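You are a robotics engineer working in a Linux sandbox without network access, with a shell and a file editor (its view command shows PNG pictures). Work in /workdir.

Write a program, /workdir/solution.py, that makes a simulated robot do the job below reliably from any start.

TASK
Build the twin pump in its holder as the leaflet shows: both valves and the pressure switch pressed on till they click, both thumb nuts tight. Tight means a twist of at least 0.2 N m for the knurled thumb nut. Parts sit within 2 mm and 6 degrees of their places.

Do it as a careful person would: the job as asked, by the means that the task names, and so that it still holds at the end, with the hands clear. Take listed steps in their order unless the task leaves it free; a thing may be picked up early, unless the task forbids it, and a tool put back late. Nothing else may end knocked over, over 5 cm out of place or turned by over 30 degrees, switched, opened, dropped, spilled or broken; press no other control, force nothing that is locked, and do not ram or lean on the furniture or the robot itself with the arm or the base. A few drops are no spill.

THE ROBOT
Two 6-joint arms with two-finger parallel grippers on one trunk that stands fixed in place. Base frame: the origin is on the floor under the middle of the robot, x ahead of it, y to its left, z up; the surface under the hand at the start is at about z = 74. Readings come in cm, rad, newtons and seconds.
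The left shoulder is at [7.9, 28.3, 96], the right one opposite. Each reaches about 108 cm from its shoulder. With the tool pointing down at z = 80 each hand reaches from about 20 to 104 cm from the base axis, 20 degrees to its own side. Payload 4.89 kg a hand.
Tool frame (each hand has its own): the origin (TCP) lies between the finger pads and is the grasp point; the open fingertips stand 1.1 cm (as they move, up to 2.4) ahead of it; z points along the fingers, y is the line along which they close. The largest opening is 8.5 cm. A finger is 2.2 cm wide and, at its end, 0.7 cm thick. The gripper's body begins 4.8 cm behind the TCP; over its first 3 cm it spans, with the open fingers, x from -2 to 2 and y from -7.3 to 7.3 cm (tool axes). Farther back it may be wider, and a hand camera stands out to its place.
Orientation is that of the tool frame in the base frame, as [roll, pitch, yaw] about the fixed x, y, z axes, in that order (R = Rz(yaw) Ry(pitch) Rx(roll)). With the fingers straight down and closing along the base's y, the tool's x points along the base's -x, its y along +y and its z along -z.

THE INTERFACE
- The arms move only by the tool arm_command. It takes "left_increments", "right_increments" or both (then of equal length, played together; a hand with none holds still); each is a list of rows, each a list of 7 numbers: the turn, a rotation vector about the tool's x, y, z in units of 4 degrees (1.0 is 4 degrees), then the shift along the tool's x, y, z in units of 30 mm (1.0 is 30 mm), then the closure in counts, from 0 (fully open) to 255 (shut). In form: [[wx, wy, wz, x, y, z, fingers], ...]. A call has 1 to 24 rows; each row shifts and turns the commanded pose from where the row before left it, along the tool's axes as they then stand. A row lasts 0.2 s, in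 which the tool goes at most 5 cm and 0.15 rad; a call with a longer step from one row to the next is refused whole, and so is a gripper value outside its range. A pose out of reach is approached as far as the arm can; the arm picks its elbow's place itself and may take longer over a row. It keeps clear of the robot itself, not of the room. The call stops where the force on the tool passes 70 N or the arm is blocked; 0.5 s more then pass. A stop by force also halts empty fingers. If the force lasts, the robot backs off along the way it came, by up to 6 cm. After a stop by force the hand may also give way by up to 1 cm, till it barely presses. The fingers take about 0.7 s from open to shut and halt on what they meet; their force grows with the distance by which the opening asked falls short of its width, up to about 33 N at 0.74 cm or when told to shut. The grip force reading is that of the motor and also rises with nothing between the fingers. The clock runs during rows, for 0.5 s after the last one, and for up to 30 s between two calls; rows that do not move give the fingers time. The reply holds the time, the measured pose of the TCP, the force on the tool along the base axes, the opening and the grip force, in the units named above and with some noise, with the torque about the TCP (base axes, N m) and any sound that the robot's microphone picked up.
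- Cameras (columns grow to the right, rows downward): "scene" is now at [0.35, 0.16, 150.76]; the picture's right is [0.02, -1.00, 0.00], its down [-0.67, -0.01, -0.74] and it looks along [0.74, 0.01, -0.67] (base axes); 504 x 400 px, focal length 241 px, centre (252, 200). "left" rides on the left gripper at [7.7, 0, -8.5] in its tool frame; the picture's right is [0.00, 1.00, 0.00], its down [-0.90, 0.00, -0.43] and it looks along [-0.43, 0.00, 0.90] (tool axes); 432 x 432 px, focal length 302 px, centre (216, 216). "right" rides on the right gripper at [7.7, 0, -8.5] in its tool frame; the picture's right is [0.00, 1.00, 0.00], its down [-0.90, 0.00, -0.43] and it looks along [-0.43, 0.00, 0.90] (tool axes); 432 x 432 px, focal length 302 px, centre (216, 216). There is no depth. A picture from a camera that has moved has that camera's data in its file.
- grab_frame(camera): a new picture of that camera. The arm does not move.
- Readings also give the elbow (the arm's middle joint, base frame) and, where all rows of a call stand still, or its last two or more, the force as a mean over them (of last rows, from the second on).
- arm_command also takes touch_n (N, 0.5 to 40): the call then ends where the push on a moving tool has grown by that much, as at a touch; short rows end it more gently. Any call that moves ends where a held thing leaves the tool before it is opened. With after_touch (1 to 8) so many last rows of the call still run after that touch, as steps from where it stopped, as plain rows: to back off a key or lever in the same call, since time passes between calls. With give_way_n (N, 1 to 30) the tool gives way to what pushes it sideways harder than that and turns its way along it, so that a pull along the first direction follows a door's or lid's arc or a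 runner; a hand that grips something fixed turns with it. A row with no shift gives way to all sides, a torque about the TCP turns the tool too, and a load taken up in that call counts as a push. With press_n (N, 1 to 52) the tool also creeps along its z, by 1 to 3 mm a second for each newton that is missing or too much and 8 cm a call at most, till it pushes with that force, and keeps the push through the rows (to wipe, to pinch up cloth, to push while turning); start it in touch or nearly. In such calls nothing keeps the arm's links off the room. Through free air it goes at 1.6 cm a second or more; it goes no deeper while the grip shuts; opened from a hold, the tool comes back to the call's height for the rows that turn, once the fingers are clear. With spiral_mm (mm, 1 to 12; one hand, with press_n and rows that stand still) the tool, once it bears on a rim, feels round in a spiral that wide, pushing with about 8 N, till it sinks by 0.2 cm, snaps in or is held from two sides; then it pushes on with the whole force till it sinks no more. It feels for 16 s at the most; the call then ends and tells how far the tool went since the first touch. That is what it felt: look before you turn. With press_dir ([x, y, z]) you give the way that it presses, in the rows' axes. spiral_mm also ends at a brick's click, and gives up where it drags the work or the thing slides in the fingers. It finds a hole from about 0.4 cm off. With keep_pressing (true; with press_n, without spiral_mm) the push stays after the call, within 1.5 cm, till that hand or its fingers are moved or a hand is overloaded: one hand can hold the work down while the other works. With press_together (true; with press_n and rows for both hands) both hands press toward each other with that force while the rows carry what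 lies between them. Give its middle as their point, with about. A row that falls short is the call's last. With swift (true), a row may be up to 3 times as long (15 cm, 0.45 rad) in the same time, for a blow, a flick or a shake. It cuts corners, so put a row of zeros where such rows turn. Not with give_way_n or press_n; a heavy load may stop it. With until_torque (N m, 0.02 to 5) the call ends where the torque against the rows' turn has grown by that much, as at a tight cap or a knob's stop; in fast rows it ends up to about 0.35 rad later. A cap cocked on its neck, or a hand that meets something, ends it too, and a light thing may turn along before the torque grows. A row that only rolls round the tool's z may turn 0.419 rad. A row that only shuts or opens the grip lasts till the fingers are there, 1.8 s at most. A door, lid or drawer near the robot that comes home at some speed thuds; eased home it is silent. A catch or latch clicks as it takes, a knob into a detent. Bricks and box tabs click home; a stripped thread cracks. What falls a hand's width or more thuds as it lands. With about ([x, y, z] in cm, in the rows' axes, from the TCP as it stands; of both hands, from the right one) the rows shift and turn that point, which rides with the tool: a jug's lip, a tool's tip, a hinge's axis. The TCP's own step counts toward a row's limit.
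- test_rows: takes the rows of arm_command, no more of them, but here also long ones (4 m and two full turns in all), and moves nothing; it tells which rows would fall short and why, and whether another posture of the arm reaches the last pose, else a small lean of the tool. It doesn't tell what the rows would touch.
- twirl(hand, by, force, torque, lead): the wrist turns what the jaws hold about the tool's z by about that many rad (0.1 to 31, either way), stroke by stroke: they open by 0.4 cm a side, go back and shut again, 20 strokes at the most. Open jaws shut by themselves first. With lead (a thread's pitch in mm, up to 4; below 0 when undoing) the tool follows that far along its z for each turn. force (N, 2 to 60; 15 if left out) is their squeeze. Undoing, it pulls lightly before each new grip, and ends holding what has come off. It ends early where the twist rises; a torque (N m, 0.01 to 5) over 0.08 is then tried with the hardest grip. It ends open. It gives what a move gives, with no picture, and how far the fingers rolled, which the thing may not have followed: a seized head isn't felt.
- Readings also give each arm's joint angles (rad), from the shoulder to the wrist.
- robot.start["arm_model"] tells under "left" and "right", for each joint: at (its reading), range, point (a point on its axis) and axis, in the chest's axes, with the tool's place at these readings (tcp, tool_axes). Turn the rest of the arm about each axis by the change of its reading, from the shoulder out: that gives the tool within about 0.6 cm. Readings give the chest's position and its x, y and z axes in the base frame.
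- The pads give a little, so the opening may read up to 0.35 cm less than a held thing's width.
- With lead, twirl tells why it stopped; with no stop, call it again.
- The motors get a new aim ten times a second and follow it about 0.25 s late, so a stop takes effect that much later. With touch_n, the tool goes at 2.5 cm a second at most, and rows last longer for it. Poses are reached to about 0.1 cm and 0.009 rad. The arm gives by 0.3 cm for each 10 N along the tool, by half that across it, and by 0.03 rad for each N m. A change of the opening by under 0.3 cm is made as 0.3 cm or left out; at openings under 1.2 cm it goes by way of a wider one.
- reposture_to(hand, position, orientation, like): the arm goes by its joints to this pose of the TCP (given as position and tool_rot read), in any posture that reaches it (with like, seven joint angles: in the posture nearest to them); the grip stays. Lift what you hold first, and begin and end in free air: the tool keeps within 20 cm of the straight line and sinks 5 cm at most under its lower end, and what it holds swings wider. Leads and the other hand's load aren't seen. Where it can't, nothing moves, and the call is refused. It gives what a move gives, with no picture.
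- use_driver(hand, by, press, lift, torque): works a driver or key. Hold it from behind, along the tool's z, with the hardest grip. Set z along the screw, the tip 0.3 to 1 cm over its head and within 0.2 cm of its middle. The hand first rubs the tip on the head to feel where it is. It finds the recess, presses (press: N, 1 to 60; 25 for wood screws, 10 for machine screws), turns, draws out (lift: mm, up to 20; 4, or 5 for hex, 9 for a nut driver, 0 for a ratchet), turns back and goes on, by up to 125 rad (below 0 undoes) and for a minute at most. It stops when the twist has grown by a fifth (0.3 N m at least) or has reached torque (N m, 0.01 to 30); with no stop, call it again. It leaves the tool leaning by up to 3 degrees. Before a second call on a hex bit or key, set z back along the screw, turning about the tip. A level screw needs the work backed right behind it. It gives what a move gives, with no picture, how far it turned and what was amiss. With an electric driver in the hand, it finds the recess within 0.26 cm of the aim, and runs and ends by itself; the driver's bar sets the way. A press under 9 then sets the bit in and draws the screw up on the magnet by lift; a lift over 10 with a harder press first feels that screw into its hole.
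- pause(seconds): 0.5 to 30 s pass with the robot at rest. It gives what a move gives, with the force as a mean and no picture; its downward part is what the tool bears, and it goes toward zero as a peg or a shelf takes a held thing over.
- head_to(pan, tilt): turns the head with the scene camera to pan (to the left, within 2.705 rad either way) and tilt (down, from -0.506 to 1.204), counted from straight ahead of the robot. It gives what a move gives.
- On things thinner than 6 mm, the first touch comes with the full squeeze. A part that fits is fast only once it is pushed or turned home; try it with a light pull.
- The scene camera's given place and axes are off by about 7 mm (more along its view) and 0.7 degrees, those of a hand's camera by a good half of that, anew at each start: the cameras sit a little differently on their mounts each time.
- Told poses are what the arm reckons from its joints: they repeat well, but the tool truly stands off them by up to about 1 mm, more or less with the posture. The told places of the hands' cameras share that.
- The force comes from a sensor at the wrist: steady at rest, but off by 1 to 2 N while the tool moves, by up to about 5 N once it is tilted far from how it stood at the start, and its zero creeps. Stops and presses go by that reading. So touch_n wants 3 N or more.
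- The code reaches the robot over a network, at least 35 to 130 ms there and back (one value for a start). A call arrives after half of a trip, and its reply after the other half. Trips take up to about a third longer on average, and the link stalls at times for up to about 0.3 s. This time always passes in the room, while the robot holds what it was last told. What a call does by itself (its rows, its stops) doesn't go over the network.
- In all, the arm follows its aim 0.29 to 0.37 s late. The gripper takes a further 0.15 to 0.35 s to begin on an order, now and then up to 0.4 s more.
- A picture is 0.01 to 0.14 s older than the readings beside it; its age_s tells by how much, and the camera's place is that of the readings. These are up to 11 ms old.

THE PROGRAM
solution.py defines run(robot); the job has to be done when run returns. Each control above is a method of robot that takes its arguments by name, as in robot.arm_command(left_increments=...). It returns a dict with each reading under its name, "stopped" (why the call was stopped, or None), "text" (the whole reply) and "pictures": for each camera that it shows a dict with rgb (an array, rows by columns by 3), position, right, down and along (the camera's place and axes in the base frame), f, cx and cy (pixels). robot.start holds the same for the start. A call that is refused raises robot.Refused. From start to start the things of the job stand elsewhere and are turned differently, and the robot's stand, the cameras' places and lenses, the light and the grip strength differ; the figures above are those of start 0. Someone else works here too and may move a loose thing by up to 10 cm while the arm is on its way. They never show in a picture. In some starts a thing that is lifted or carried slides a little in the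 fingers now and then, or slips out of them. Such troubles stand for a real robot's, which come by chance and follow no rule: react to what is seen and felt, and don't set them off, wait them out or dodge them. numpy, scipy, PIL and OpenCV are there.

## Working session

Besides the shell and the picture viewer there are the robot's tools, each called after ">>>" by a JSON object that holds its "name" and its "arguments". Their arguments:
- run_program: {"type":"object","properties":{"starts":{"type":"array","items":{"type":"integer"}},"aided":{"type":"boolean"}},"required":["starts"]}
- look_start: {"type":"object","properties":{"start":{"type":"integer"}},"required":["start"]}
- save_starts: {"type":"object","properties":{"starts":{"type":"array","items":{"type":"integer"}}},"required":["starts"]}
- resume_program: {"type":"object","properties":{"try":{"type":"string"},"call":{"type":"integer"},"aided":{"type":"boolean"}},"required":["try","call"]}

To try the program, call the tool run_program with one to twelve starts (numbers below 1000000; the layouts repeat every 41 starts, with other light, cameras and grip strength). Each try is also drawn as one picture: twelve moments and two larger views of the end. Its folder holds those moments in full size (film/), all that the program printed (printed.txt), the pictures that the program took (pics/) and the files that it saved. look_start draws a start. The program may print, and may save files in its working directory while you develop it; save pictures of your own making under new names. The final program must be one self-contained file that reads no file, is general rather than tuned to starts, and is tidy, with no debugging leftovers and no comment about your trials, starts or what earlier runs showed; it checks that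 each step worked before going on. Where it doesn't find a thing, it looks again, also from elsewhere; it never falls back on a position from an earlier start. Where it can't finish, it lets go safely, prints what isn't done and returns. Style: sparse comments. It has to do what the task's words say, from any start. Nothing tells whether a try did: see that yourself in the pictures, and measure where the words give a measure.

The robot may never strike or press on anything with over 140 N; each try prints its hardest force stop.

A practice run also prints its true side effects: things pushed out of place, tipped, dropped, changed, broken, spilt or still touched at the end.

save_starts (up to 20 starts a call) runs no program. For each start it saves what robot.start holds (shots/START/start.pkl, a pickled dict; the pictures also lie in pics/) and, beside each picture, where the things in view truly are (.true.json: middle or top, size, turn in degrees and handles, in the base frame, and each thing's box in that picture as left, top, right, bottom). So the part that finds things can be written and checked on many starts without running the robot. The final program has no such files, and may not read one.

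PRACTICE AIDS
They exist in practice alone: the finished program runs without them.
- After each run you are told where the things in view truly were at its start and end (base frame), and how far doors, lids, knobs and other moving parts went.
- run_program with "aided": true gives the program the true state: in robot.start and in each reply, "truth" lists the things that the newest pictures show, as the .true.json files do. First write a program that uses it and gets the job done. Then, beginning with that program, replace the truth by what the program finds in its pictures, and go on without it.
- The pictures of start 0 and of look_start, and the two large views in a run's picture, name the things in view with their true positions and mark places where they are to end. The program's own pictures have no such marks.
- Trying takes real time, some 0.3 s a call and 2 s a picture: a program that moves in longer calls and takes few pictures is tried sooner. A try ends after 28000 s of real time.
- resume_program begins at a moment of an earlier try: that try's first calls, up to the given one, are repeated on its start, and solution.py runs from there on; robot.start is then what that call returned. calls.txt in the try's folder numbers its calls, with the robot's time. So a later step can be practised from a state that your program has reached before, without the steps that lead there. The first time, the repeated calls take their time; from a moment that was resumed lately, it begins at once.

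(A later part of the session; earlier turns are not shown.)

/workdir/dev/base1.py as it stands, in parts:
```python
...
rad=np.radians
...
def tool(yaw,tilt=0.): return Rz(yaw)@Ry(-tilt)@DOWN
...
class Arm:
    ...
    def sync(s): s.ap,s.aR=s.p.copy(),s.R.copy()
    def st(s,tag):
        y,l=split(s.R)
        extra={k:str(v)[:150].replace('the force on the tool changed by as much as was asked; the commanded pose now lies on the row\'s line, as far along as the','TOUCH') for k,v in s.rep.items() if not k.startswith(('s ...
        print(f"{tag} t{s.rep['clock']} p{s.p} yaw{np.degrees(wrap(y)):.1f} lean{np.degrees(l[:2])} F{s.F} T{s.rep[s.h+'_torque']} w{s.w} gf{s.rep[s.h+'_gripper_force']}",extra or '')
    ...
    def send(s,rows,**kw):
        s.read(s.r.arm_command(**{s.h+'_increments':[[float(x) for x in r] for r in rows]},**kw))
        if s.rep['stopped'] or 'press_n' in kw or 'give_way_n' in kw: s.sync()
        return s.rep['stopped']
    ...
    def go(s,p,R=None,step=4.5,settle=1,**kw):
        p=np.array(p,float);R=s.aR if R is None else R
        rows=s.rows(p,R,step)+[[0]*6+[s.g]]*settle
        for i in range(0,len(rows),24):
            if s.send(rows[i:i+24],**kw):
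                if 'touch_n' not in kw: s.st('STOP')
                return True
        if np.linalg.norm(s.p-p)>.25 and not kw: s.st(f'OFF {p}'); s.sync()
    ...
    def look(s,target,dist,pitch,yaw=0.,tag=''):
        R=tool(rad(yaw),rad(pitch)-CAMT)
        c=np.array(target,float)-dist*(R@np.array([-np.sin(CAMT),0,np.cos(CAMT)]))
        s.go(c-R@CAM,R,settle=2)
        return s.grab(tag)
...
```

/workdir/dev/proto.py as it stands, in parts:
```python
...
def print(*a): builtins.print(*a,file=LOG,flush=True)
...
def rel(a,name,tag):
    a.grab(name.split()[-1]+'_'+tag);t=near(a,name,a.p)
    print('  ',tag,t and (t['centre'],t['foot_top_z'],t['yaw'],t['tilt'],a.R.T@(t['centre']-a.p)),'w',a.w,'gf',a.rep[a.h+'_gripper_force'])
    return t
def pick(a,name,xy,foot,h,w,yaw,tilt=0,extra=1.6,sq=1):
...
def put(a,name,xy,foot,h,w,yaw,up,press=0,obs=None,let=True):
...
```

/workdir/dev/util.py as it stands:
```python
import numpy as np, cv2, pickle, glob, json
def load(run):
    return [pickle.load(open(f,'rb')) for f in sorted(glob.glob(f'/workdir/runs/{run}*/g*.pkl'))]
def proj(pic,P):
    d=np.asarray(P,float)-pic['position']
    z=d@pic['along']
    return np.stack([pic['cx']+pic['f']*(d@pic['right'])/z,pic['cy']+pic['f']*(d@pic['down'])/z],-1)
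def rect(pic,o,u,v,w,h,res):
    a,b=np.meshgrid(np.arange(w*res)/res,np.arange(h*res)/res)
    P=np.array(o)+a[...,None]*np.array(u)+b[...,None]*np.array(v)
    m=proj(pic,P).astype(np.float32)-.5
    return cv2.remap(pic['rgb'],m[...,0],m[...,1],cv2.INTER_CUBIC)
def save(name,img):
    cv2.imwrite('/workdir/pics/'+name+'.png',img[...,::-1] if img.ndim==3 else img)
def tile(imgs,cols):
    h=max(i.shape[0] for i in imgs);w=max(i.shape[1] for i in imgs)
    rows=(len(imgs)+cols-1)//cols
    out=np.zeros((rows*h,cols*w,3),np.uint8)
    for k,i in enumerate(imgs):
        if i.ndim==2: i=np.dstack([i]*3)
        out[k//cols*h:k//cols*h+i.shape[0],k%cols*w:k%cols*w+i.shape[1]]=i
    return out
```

```bash
cd /workdir && ls runs | tail -2; dev/lg 016 400; tail -3 runs/016*/calls.txt
```

```text
015_start0
016_start0
   twirl t578.1 p[60.3  -6.51 87.43] yaw143.8  F[-1.11 -0.19  0.48] T[0.06, -0.15, 0.02] w0.0 gf25.9 {'stopped': 'the jaws are shut, and hold nothing', 'stops so far': '3, the hardest at 108 N'}
   TXT ['stops so far: 3, the hardest at 108 N', 'fingers rolled: 0.0', 'strokes: 0', 'stopped: the jaws are shut, and hold nothing']
   tw ([60.6, -12.9, 74.7], [74.0, 75.4], 52.0, 0, ([ 4.13,  4.9 , 12.73])) w 0.0 gf 25.9
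   twirl t580.5 p[60.3  -6.51 87.43] yaw143.8  F[-1.11 -0.25  0.47] T[0.06, -0.18, 0.02] w0.0 gf25.7 {'stopped': 'the jaws are shut, and hold nothing', 'stops so far': '3, the hardest at 108 N'}
   TXT ['stops so far: 3, the hardest at 108 N', 'fingers rolled: 0.0', 'strokes: 0', 'stopped: the jaws are shut, and hold nothing']
   tw ([60.6, -12.9, 74.7], [74.0, 75.4], 52.0, 0, ([ 4.13,  4.9 , 12.73])) w 0.0 gf 25.7
== switch
   lifted ([85.9, -6.6, 78.2], [77.0, 79.5], 54.0, 0, ([-0.07, -0.08,  1.92])) w 2.76 gf 28.9
   over ([69.6, 0.0, 90.5], [89.2, 91.7], 124.0, 0, ([-0.03, -0.03,  1.86])) w 2.76 gf 28.9
   lowered dz=-0.61 t605.5 p[69.58 -0.04 90.25] yaw89.7  F[-0.7 -0.4  0.2] T[0.05, -0.1, 0.01] w2.76 gf29.2 {'stops so far': '3, the hardest at 108 N'}
   lowered dz=-0.60 t606.8 p[69.57 -0.04 90.26] yaw89.7  F[-0.84 -0.5   0.35] T[0.06, -0.09, 0.01] w2.76 gf28.9 {'stops so far': '3, the hardest at 108 N'}
   low ([69.6, 0.0, 88.4], [87.1, 89.6], 124.0, 0, ([-0.03, -0.03,  1.86])) w 2.76 gf 28.9
   done ([68.7, 0.2, 86.8], [85.6, 88.1], 133.0, 0, ([-0.19,  0.87,  7.43])) w 3.68 gf 0.0
touch t623.8 p[69.56 -0.04 91.39] yaw89.8  F[-2.  -1.2  0.1] T[0.19, -0.27, 0.01] w0.0 gf27.2 {'stops so far': '3, the hardest at 108 N'}
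press15 t627.0 p[69.64  0.02 90.12] yaw89.8  F[-2.2  -1.67 12.14] T[0.02, -0.04, 0.0] w0.0 gf22.7 {'stops so far': '3, the hardest at 108 N'}
   p ([68.7, 0.2, 86.8], [85.6, 88.1], 133.0, 1, ([-0.17,  0.94,  3.32])) w 0.0 gf 22.7
press25 t630.4 p[69.66  0.02 90.1 ] yaw89.7  F[-3.29 -2.67 23.96] T[0.07, -0.02, -0.01] w0.0 gf23.0 {'stops so far': '3, the hardest at 108 N'}
   p ([68.7, 0.2, 86.8], [85.5, 88.1], 133.0, 1, ([-0.15,  0.97,  3.3 ])) w 0.0 gf 23.0
press35 t633.7 p[69.69  0.02 90.09] yaw89.8  F[-4.92 -2.21 34.  ] T[-0.01, 0.06, 0.01] w0.0 gf22.9 {'stops so far': '3, the hardest at 108 N'}
   p ([68.8, 0.2, 86.8], [85.5, 88.1], 133.0, 1, ([-0.15,  0.9 ,  3.29])) w 0.0 gf 22.9
press45 t637.1 p[69.7  -0.01 90.09] yaw89.8  F[-6.77 -3.12 43.65] T[0.02, 0.12, 0.0] w0.0 gf23.0 {'stops so far': '3, the hardest at 108 N'}
   p ([68.8, 0.2, 86.8], [85.5, 88.1], 133.0, 2, ([-0.17,  0.92,  3.29])) w 0.0 gf 23.0
press52 t640.5 p[69.72  0.   90.08] yaw89.7  F[-7.8  -3.89 51.54] T[0.01, 0.23, -0.02] w0.0 gf22.9 {'stops so far': '3, the hardest at 108 N'}
   p ([68.8, 0.3, 86.8], [85.5, 88.2], 133.0, 2, ([-0.26,  0.95,  3.28])) w 0.0 gf 22.9
OFF [69.72  0.   96.08] t642.0 p[69.6   0.   93.42] yaw89.8  F[-0.8 -0.6 -0.2] T[0.1, -0.12, 0.0] w0.0 gf27.0 {'stops so far': '3, the hardest at 108 N'}
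touch t646.7 p[69.55  0.02 91.53] yaw89.8  F[-1.2 -0.9  0.6] T[0.14, -0.16, 0.01] w0.0 gf26.7 {'stops so far': '3, the hardest at 108 N'}
477 651.9 s grab_frame
478 655.6 s arm_command
479 655.7 s grab_frame
```

```bash
cd /workdir && paste runs/015*/calls.txt runs/016*/calls.txt | sed -n '330,372p'; head -c 1500 runs/016*/printed.txt
```

```text
330 452.8 s arm_command	330 452.8 s arm_command
331 455.9 s arm_command	331 455.9 s arm_command
332 457.2 s arm_command	332 457.2 s arm_command
333 457.4 s grab_frame	333 457.4 s grab_frame
334 457.5 s grab_frame	334 457.5 s grab_frame
335 459.7 s arm_command	335 459.7 s arm_command
336 461.3 s arm_command	336 461.3 s arm_command
337 461.5 s grab_frame	337 461.5 s grab_frame
338 462.5 s arm_command	338 462.5 s arm_command
339 462.7 s grab_frame	339 462.7 s grab_frame
340 465.8 s arm_command	340 465.8 s arm_command
341 467.2 s arm_command	341 467.2 s arm_command
342 470.4 s arm_command	342 470.4 s arm_command
343 471.9 s arm_command	343 471.9 s arm_command
344 472.1 s grab_frame	344 472.1 s grab_frame
345 473.7 s arm_command	345 473.7 s arm_command
346 475.2 s arm_command	346 475.2 s arm_command
347 476.8 s arm_command	347 476.8 s arm_command
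348 477.0 s grab_frame	348 477.0 s grab_frame
349 478.0 s arm_command	349 478.0 s arm_command
350 479.7 s arm_command	350 478.8 s arm_command
351 481.7 s arm_command	351 481.4 s arm_command
352 483.2 s arm_command	352 482.9 s arm_command
353 483.6 s grab_frame	353 483.2 s grab_frame
354 484.8 s arm_command	354 484.5 s arm_command
355 486.2 s arm_command	355 485.7 s arm_command
356 487.4 s arm_command	356 486.9 s arm_command
357 487.5 s grab_frame	357 487.0 s grab_frame
358 489.0 s arm_command	358 488.5 s arm_command
359 490.6 s arm_command	359 490.1 s arm_command
360 490.7 s grab_frame	360 490.3 s grab_frame
361 491.8 s arm_command	361 491.3 s arm_command
362 495.5 s arm_command	362 495.0 s arm_command
363 495.6 s grab_frame	363 495.1 s grab_frame
364 497.2 s arm_command	364 496.6 s arm_command
365 499.7 s arm_command	365 499.0 s arm_command
366 501.3 s arm_command	366 500.5 s arm_command
367 501.4 s grab_frame	367 500.6 s grab_frame
368 503.1 s arm_command	368 502.3 s arm_command
369 504.7 s arm_command	369 504.0 s arm_command
370 506.4 s arm_command	370 505.6 s arm_command
371 506.5 s grab_frame	371 505.8 s grab_frame
372 507.8 s arm_command	372 507.0 s arm_command
```

View /workdir/runs/016_start0/film.png

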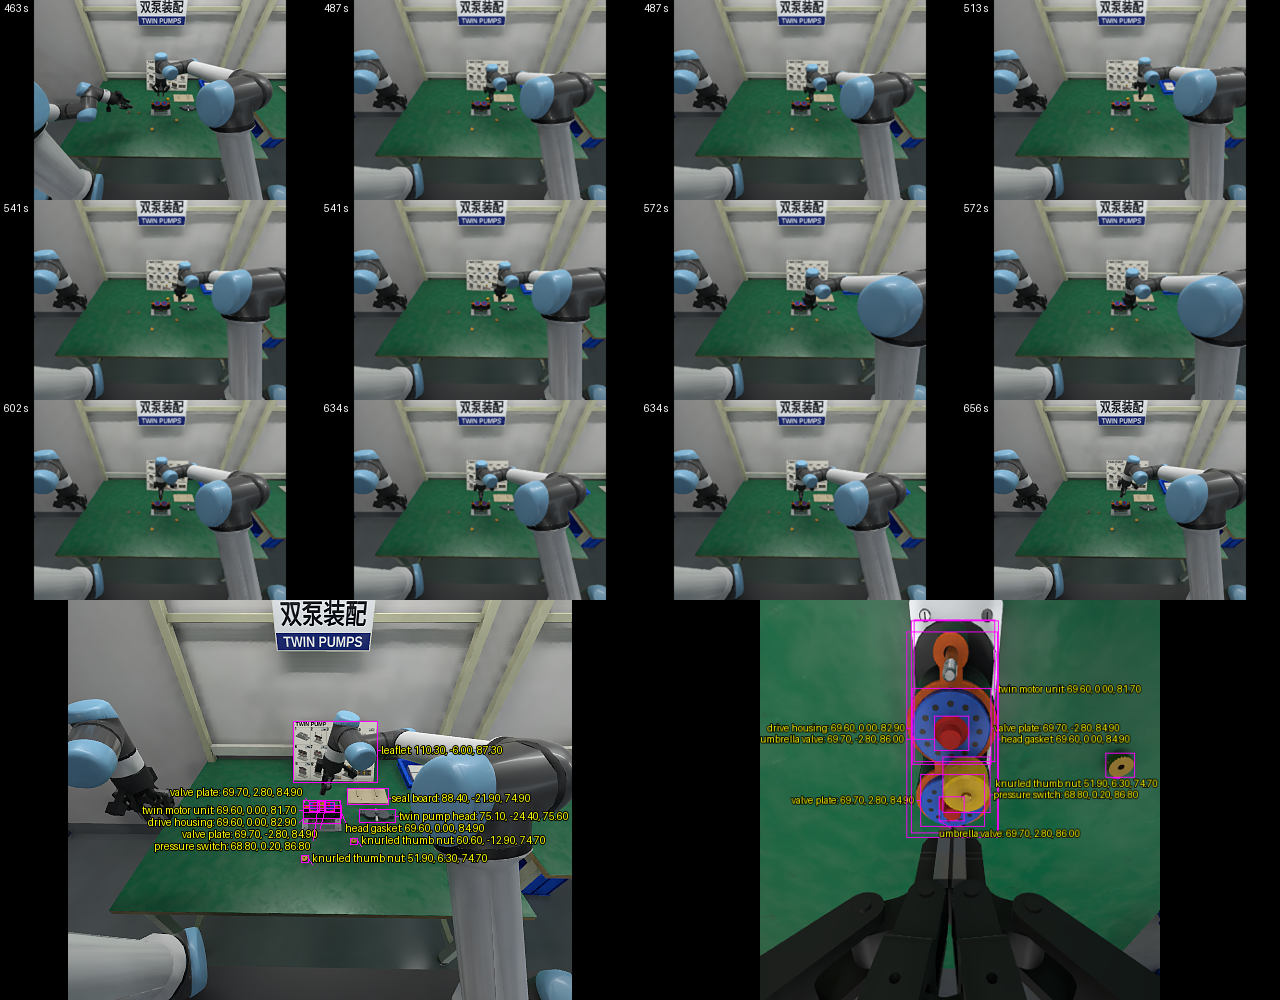

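```bash
cd /workdir
cat dev/base1.py dev/proto.py > solution.py && cat >> solution.py <<'E'
def run(robot):
    L,R=Arm(robot,'left'),Arm(robot,'right')
    L.go([45,45,105],tool(0))
    HX,HY=69.55,0
    pick(R,'pump head',[74.61,-24.35],74,2.35,1.9,84.8)
    put(R,'pump head',[HX,HY],85.12,2.35,1.9,90.1,4.2)
    for y in(0,60,120): R.look([69.5,0,87],15,40,y,'head')
    pick(R,'switch',[85.89,-6.53],74,.8,2.8,20)
    put(R,'switch',[HX,HY],87.7,.8,2.8,90,1.5)
    for y in(0,60): R.look([69.5,0,88],16,40,y,'sw0')
    R.g=255;R.go([HX,HY,96],tool(rad(90)))
    R.go([HX,HY,91.5],step=.4,touch_n=4);R.st('touch')
    for n in(15,25,35,45,52):
        R.send([[0]*6+[255]]*12,press_n=n);R.st(f'press{n}');rel(R,'switch','p')
        if R.rep.get('heard'): break
    R.go(R.ap+[0,0,6]);R.sync();R.go([HX,HY,96])
    R.go([HX,HY,91.5],step=.4,touch_n=4);R.st('touch');R.go([HX,HY,97])
    for y in(0,60): R.look([69.5,0,88],16,40,y,'sw1')
E
```

```text
(no output)
```

>>> {"name": "resume_program", "arguments": {"try": "014_start0", "call": 339, "aided": true}}

```text
start 0: the program ran to its end; ended at 565 s after 67 calls; force stops 0; side effects: none; picture: runs/017_start0/film.png
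truly, at the start (base frame, cm): twin motor unit middle [93.2, 33.9, 80.9], turned -173.0 degrees; brass drive hub middle [73.5, 25.4, 74.8], turned -81.0 degrees; hub bearing middle [74.3, 10.2, 74.4], turned 100.0 degrees; wobble plate middle [59.3, 20.2, 74.8], turned 126.0 degrees; twin pump diaphragm middle [74.2, 39.3, 74.6], turned -157.0 degrees; valve plate middle [90.1, 7.4, 74.7], turned -162.0 degrees; brass drive hub middle [68.0, 18.5, 74.8], turned -138.0 degrees; hub bearing middle [68.8, 28.0, 74.4], turned -109.0 degrees; wobble plate middle [52.3, 23.3, 74.8], turned -160.0 degrees; twin pump diaphragm middle [90.4, 21.5, 74.6], turned -5.0 degrees; valve plate middle [52.9, -0.9, 74.7], turned -179.0 degrees; drive housing middle [58.8, -25.3, 75.8], turned -66.0 degrees; head gasket middle [90.4, -21.9, 75.9], turned -90.0 degrees; twin pump head middle [74.6, -24.3, 75.6], turned -95.0 degrees; umbrella valve middle [95.5, -9.4, 74.8], turned -90.0 degrees; knurled thumb nut middle [51.9, 6.3, 74.7], turned -133.0 degrees
truly, at the end (base frame, cm): twin motor unit middle [69.5, 0.0, 81.7], turned 90.0 degrees; valve plate middle [69.5, 2.8, 84.9], turned 109.0 degrees; brass drive hub middle [68.8, 19.0, 74.8], turned -139.0 degrees; hub bearing middle [69.4, 27.8, 74.4], turned -118.0 degrees; valve plate middle [69.5, -2.9, 84.9], turned -180.0 degrees; drive housing middle [69.5, 0.0, 82.9], turned -90.0 degrees; head gasket middle [69.5, 0.0, 84.9], turned -90.0 degrees; twin pump head middle [69.6, 0.0, 86.7], turned -90.0 degrees; umbrella valve middle [69.5, -2.9, 86.0], turned -2.0 degrees; knurled thumb nut middle [51.9, 6.3, 74.7], turned -133.0 degrees; umbrella valve middle [69.5, 2.8, 86.0], turned -60.0 degrees; knurled thumb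 nut middle [60.6, -12.9, 74.7], turned 52.0 degrees; pressure switch middle [69.6, 0.0, 88.6], turned 126.0 degrees; seal board middle [88.4, -21.9, 74.9], turned -90.0 degrees; leaflet middle [110.3, -6.0, 87.3], turned -91.0 degrees
```

```bash
cd /workdir && ls runs | tail -2; dev/lg 017 400; tail -3 runs/017*/calls.txt
```

```text
016_start0
017_start0
== pump head
   lifted ([74.6, -24.3, 78.5], [77.0, 80.1], -95.0, 0, ([0.05, 0.04, 3.23])) w 1.92 gf 32.1
   over ([69.6, 0.0, 90.9], [89.3, 92.5], -90.0, 0, ([ 0.07, -0.04,  3.19])) w 1.92 gf 31.5
   lowered dz=-0.06 t488.1 p[69.52  0.03 89.84] yaw90.0  F[-1.9 -0.4  1.6] T[0.02, -0.23, 0.0] w1.92 gf31.4 {TOUCH 13}
   lowered dz=-0.06 t489.4 p[69.52  0.03 89.84] yaw90.0  F[-1.4 -0.2  1.2] T[0.01, -0.25, 0.0] w1.92 gf31.9 {TOUCH 3}
   low ([69.5, 0.0, 86.7], [85.1, 88.2], -90.0, 0, ([0.05, 0.02, 3.14])) w 1.92 gf 31.9
   done ([69.5, 0.0, 86.7], [85.1, 88.2], -90.0, 0, ([0.07, 0.03, 7.09])) w 2.72 gf 0.1
== switch
   lifted ([85.9, -6.6, 78.3], [77.0, 79.5], 54.0, 0, ([-0.01, -0.06,  1.9 ])) w 2.76 gf 27.5
   over ([69.6, -0.1, 90.5], [89.2, 91.7], 124.0, 0, ([ 0.04, -0.03,  1.88])) w 2.76 gf 27.2
   lowered dz=0.33 t526.4 p[69.55  0.09 91.19] yaw89.9  F[-1.8 -0.9  1.9] T[0.06, -0.17, 0.0] w2.76 gf27.3 {TOUCH 6}
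   lowered dz=0.31 t527.6 p[69.54  0.08 91.17] yaw89.9  F[-2.  -1.5  2. ] T[0.12, -0.17, 0.02] w2.76 gf26.8 {TOUCH 3}
   low ([69.6, 0.1, 89.2], [88.0, 90.5], 124.0, 0, ([-0.02, -0.06,  1.97])) w 2.76 gf 26.8
   done ([69.5, 0.0, 88.7], [87.4, 89.9], 126.0, 0, ([0.08, 0.08, 6.46])) w 3.64 gf 0.0
touch t544.0 p[69.59  0.01 92.28] yaw89.9  F[-1.4 -0.9  1.9] T[0.15, -0.19, 0.02] w0.0 gf23.2 {TOUCH 12}
press15 t547.2 p[69.63  0.02 92.23] yaw89.9  F[-1.83 -0.93 13.59] T[0.14, -0.11, 0.02] w0.0 gf22.7 
   p ([69.6, 0.0, 88.7], [87.4, 89.9], 126.0, 0, ([0.02, 0.04, 3.53])) w 0.0 gf 22.7
press25 t550.6 p[69.62  0.01 92.11] yaw89.9  F[-3.82 -0.6  23.78] T[0.12, -0.1, 0.01] w0.0 gf23.4 {'heard': 'snap'}
   p ([69.6, 0.0, 88.6], [87.3, 89.8], 126.0, 0, ([0.02, 0.03, 3.51])) w 0.0 gf 23.4
OFF [69.62  0.01 98.11] t552.1 p[69.6  -0.   96.87] yaw89.9  F[-0.7 -0.2 -0.3] T[0.04, -0.1, 0.0] w0.0 gf25.9 
touch t556.6 p[69.56  0.01 92.15] yaw89.9  F[-1.3 -0.8  1.4] T[0.11, -0.12, 0.01] w0.0 gf23.2 {TOUCH 13}
404 561.8 s grab_frame
405 564.6 s arm_command
406 564.7 s grab_frame
```

```bash
cd /workdir
cd dev && python -c "
from util import *
import collections
for r in ['005','006','007','008','009','010','011','012','014','015','017']:
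    L=load(r); print(r,len(L),dict(collections.Counter(d.get('tag') for d in L)))
"
```

```text
005 16 {'leaf': 16}
006 36 {'leaf': 7, 'housing': 3, 'head': 3, 'gasket': 2, 'valve': 2, 'switch': 2, 'holder': 3, 'nut': 2, 'vplate': 2, 'wobble': 2, 'hub': 2, 'bearing': 2, 'dia': 2, 'motor': 2}
007 16 {'grip0': 1, 'grip120': 1, 'grip200': 1, 'grip255': 1, 'holder': 12}
008 0 {}
009 14 {'valve': 1, 'nut': 1, 'holder': 6, 'motor': 6}
010 36 {'obs': 8, 'motorheld': 1, 'over': 7, 'low': 7, 'done': 7, 'hubheld': 2, 'bearingheld': 2, 'wobbleheld': 2}
011 80 {'motor_pre': 1, 'motor_lifted': 1, 'motor_over': 1, 'motor_low': 1, 'motor_done': 1, 'hub_pre': 2, 'hub_lifted': 2, 'hub_over': 2, 'hub_low': 2, 'hub_done': 2, 'bearing_pre': 2, 'bearing_lifted': 2, 'bearing_over': 2, 'bearing_low': 2, 'bearing_done': 2, 'wobble_pre': 2, 'wobble_lifted': 2, 'wobble_over': 2, 'wobble_low': 2, 'wobble_done': 2, 'obs': 8, 'housing_pre': 1, 'housing_lifted': 1, 'housing_over': 1, 'housing_low': 1, 'housing_done': 1, 'diaphragm_pre': 2, 'diaphragm_lifted': 2, 'diaphragm_over': 2, 'diaphragm_low': 2, 'diaphragm_done': 2, 'plate_pre': 2, 'plate_lifted': 2, 'plate_over': 2, 'plate_low': 2, 'plate_done': 2, 'umbrella_pre': 3, 'umbrella_lifted': 3, 'umbrella_over': 2, 'umbrella_low': 2, 'umbrella_done': 2}
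012 36 {'gasket_pre': 1, 'gasket_lifted': 1, 'gasket_over': 1, 'gasket_low': 1, 'obs': 8, 'gasket_done': 1, 'head_pre': 1, 'head_lifted': 1, 'head_over': 1, 'head_low': 1, 'head_done': 1, 'nut_pre': 2, 'nut_lifted': 2, 'nut_over': 2, 'nut_low': 2, 'nut_tw': 5, 'switch_pre': 1, 'switch_lifted': 1, 'switch_over': 1, 'switch_low': 1, 'switch_done': 1}
014 80 {'motor_pre': 1, 'motor_lifted': 1, 'motor_over': 1, 'motor_low': 1, 'motor_done': 1, 'hub_pre': 2, 'hub_lifted': 2, 'hub_over': 2, 'hub_low': 2, 'hub_done': 2, 'bearing_pre': 2, 'bearing_lifted': 2, 'bearing_over': 2, 'bearing_low': 2, 'bearing_done': 2, 'wobble_pre': 2, 'wobble_lifted': 2, 'wobble_over': 2, 'wobble_low': 2, 'wobble_done': 2, 'housing_pre': 1, 'housing_lifted': 1, 'housing_over': 1, 'housing_low': 1, 'housing_done': 1, 'diaphragm_pre': 2, 'diaphragm_lifted': 2, 'diaphragm_over': 2, 'diaphragm_low': 2, 'diaphragm_done': 2, 'plate_pre': 2, 'plate_lifted': 2, 'plate_over': 2, 'plate_low': 2, 'plate_done': 2, 'umbrella_pre': 3, 'umbrella_lifted': 3, 'umbrella_over': 2, 'umbrella_low': 2, 'umbrella_done': 2, 'obs': 3, 'gasket_pre': 1, 'gasket_lifted': 1, 'gasket_over': 1, 'gasket_low': 1, 'gasket_done': 1}
015 28 {'head_pre': 1, 'head_lifted': 1, 'head_over': 1, 'head_low': 1, 'head_done': 1, 'head': 1, 'nut_pre': 2, 'nut_lifted': 2, 'nut_over': 2, 'nut_low': 2, 'nut_tw': 3, 'nut_t': 10, 'end': 1}
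017 19 {'head_pre': 1, 'head_lifted': 1, 'head_over': 1, 'head_low': 1, 'head_done': 1, 'head': 3, 'switch_pre': 1, 'switch_lifted': 1, 'switch_over': 1, 'switch_low': 1, 'switch_done': 1, 'sw0': 2, 'switch_p': 2, 'sw1': 2}
```

```bash
cd /workdir/dev && python -c "
from util import *
L=load('014')+load('015')+load('017')
for suf in ['_pre','_over','_done']:
    seen={}
    for d in L:
        if d['tag'].endswith(suf): seen.setdefault(d['tag'],d)
    save('all'+suf,tile([d['pic']['rgb'] for d in seen.values()],4))
"
```

```text
(no output)
```

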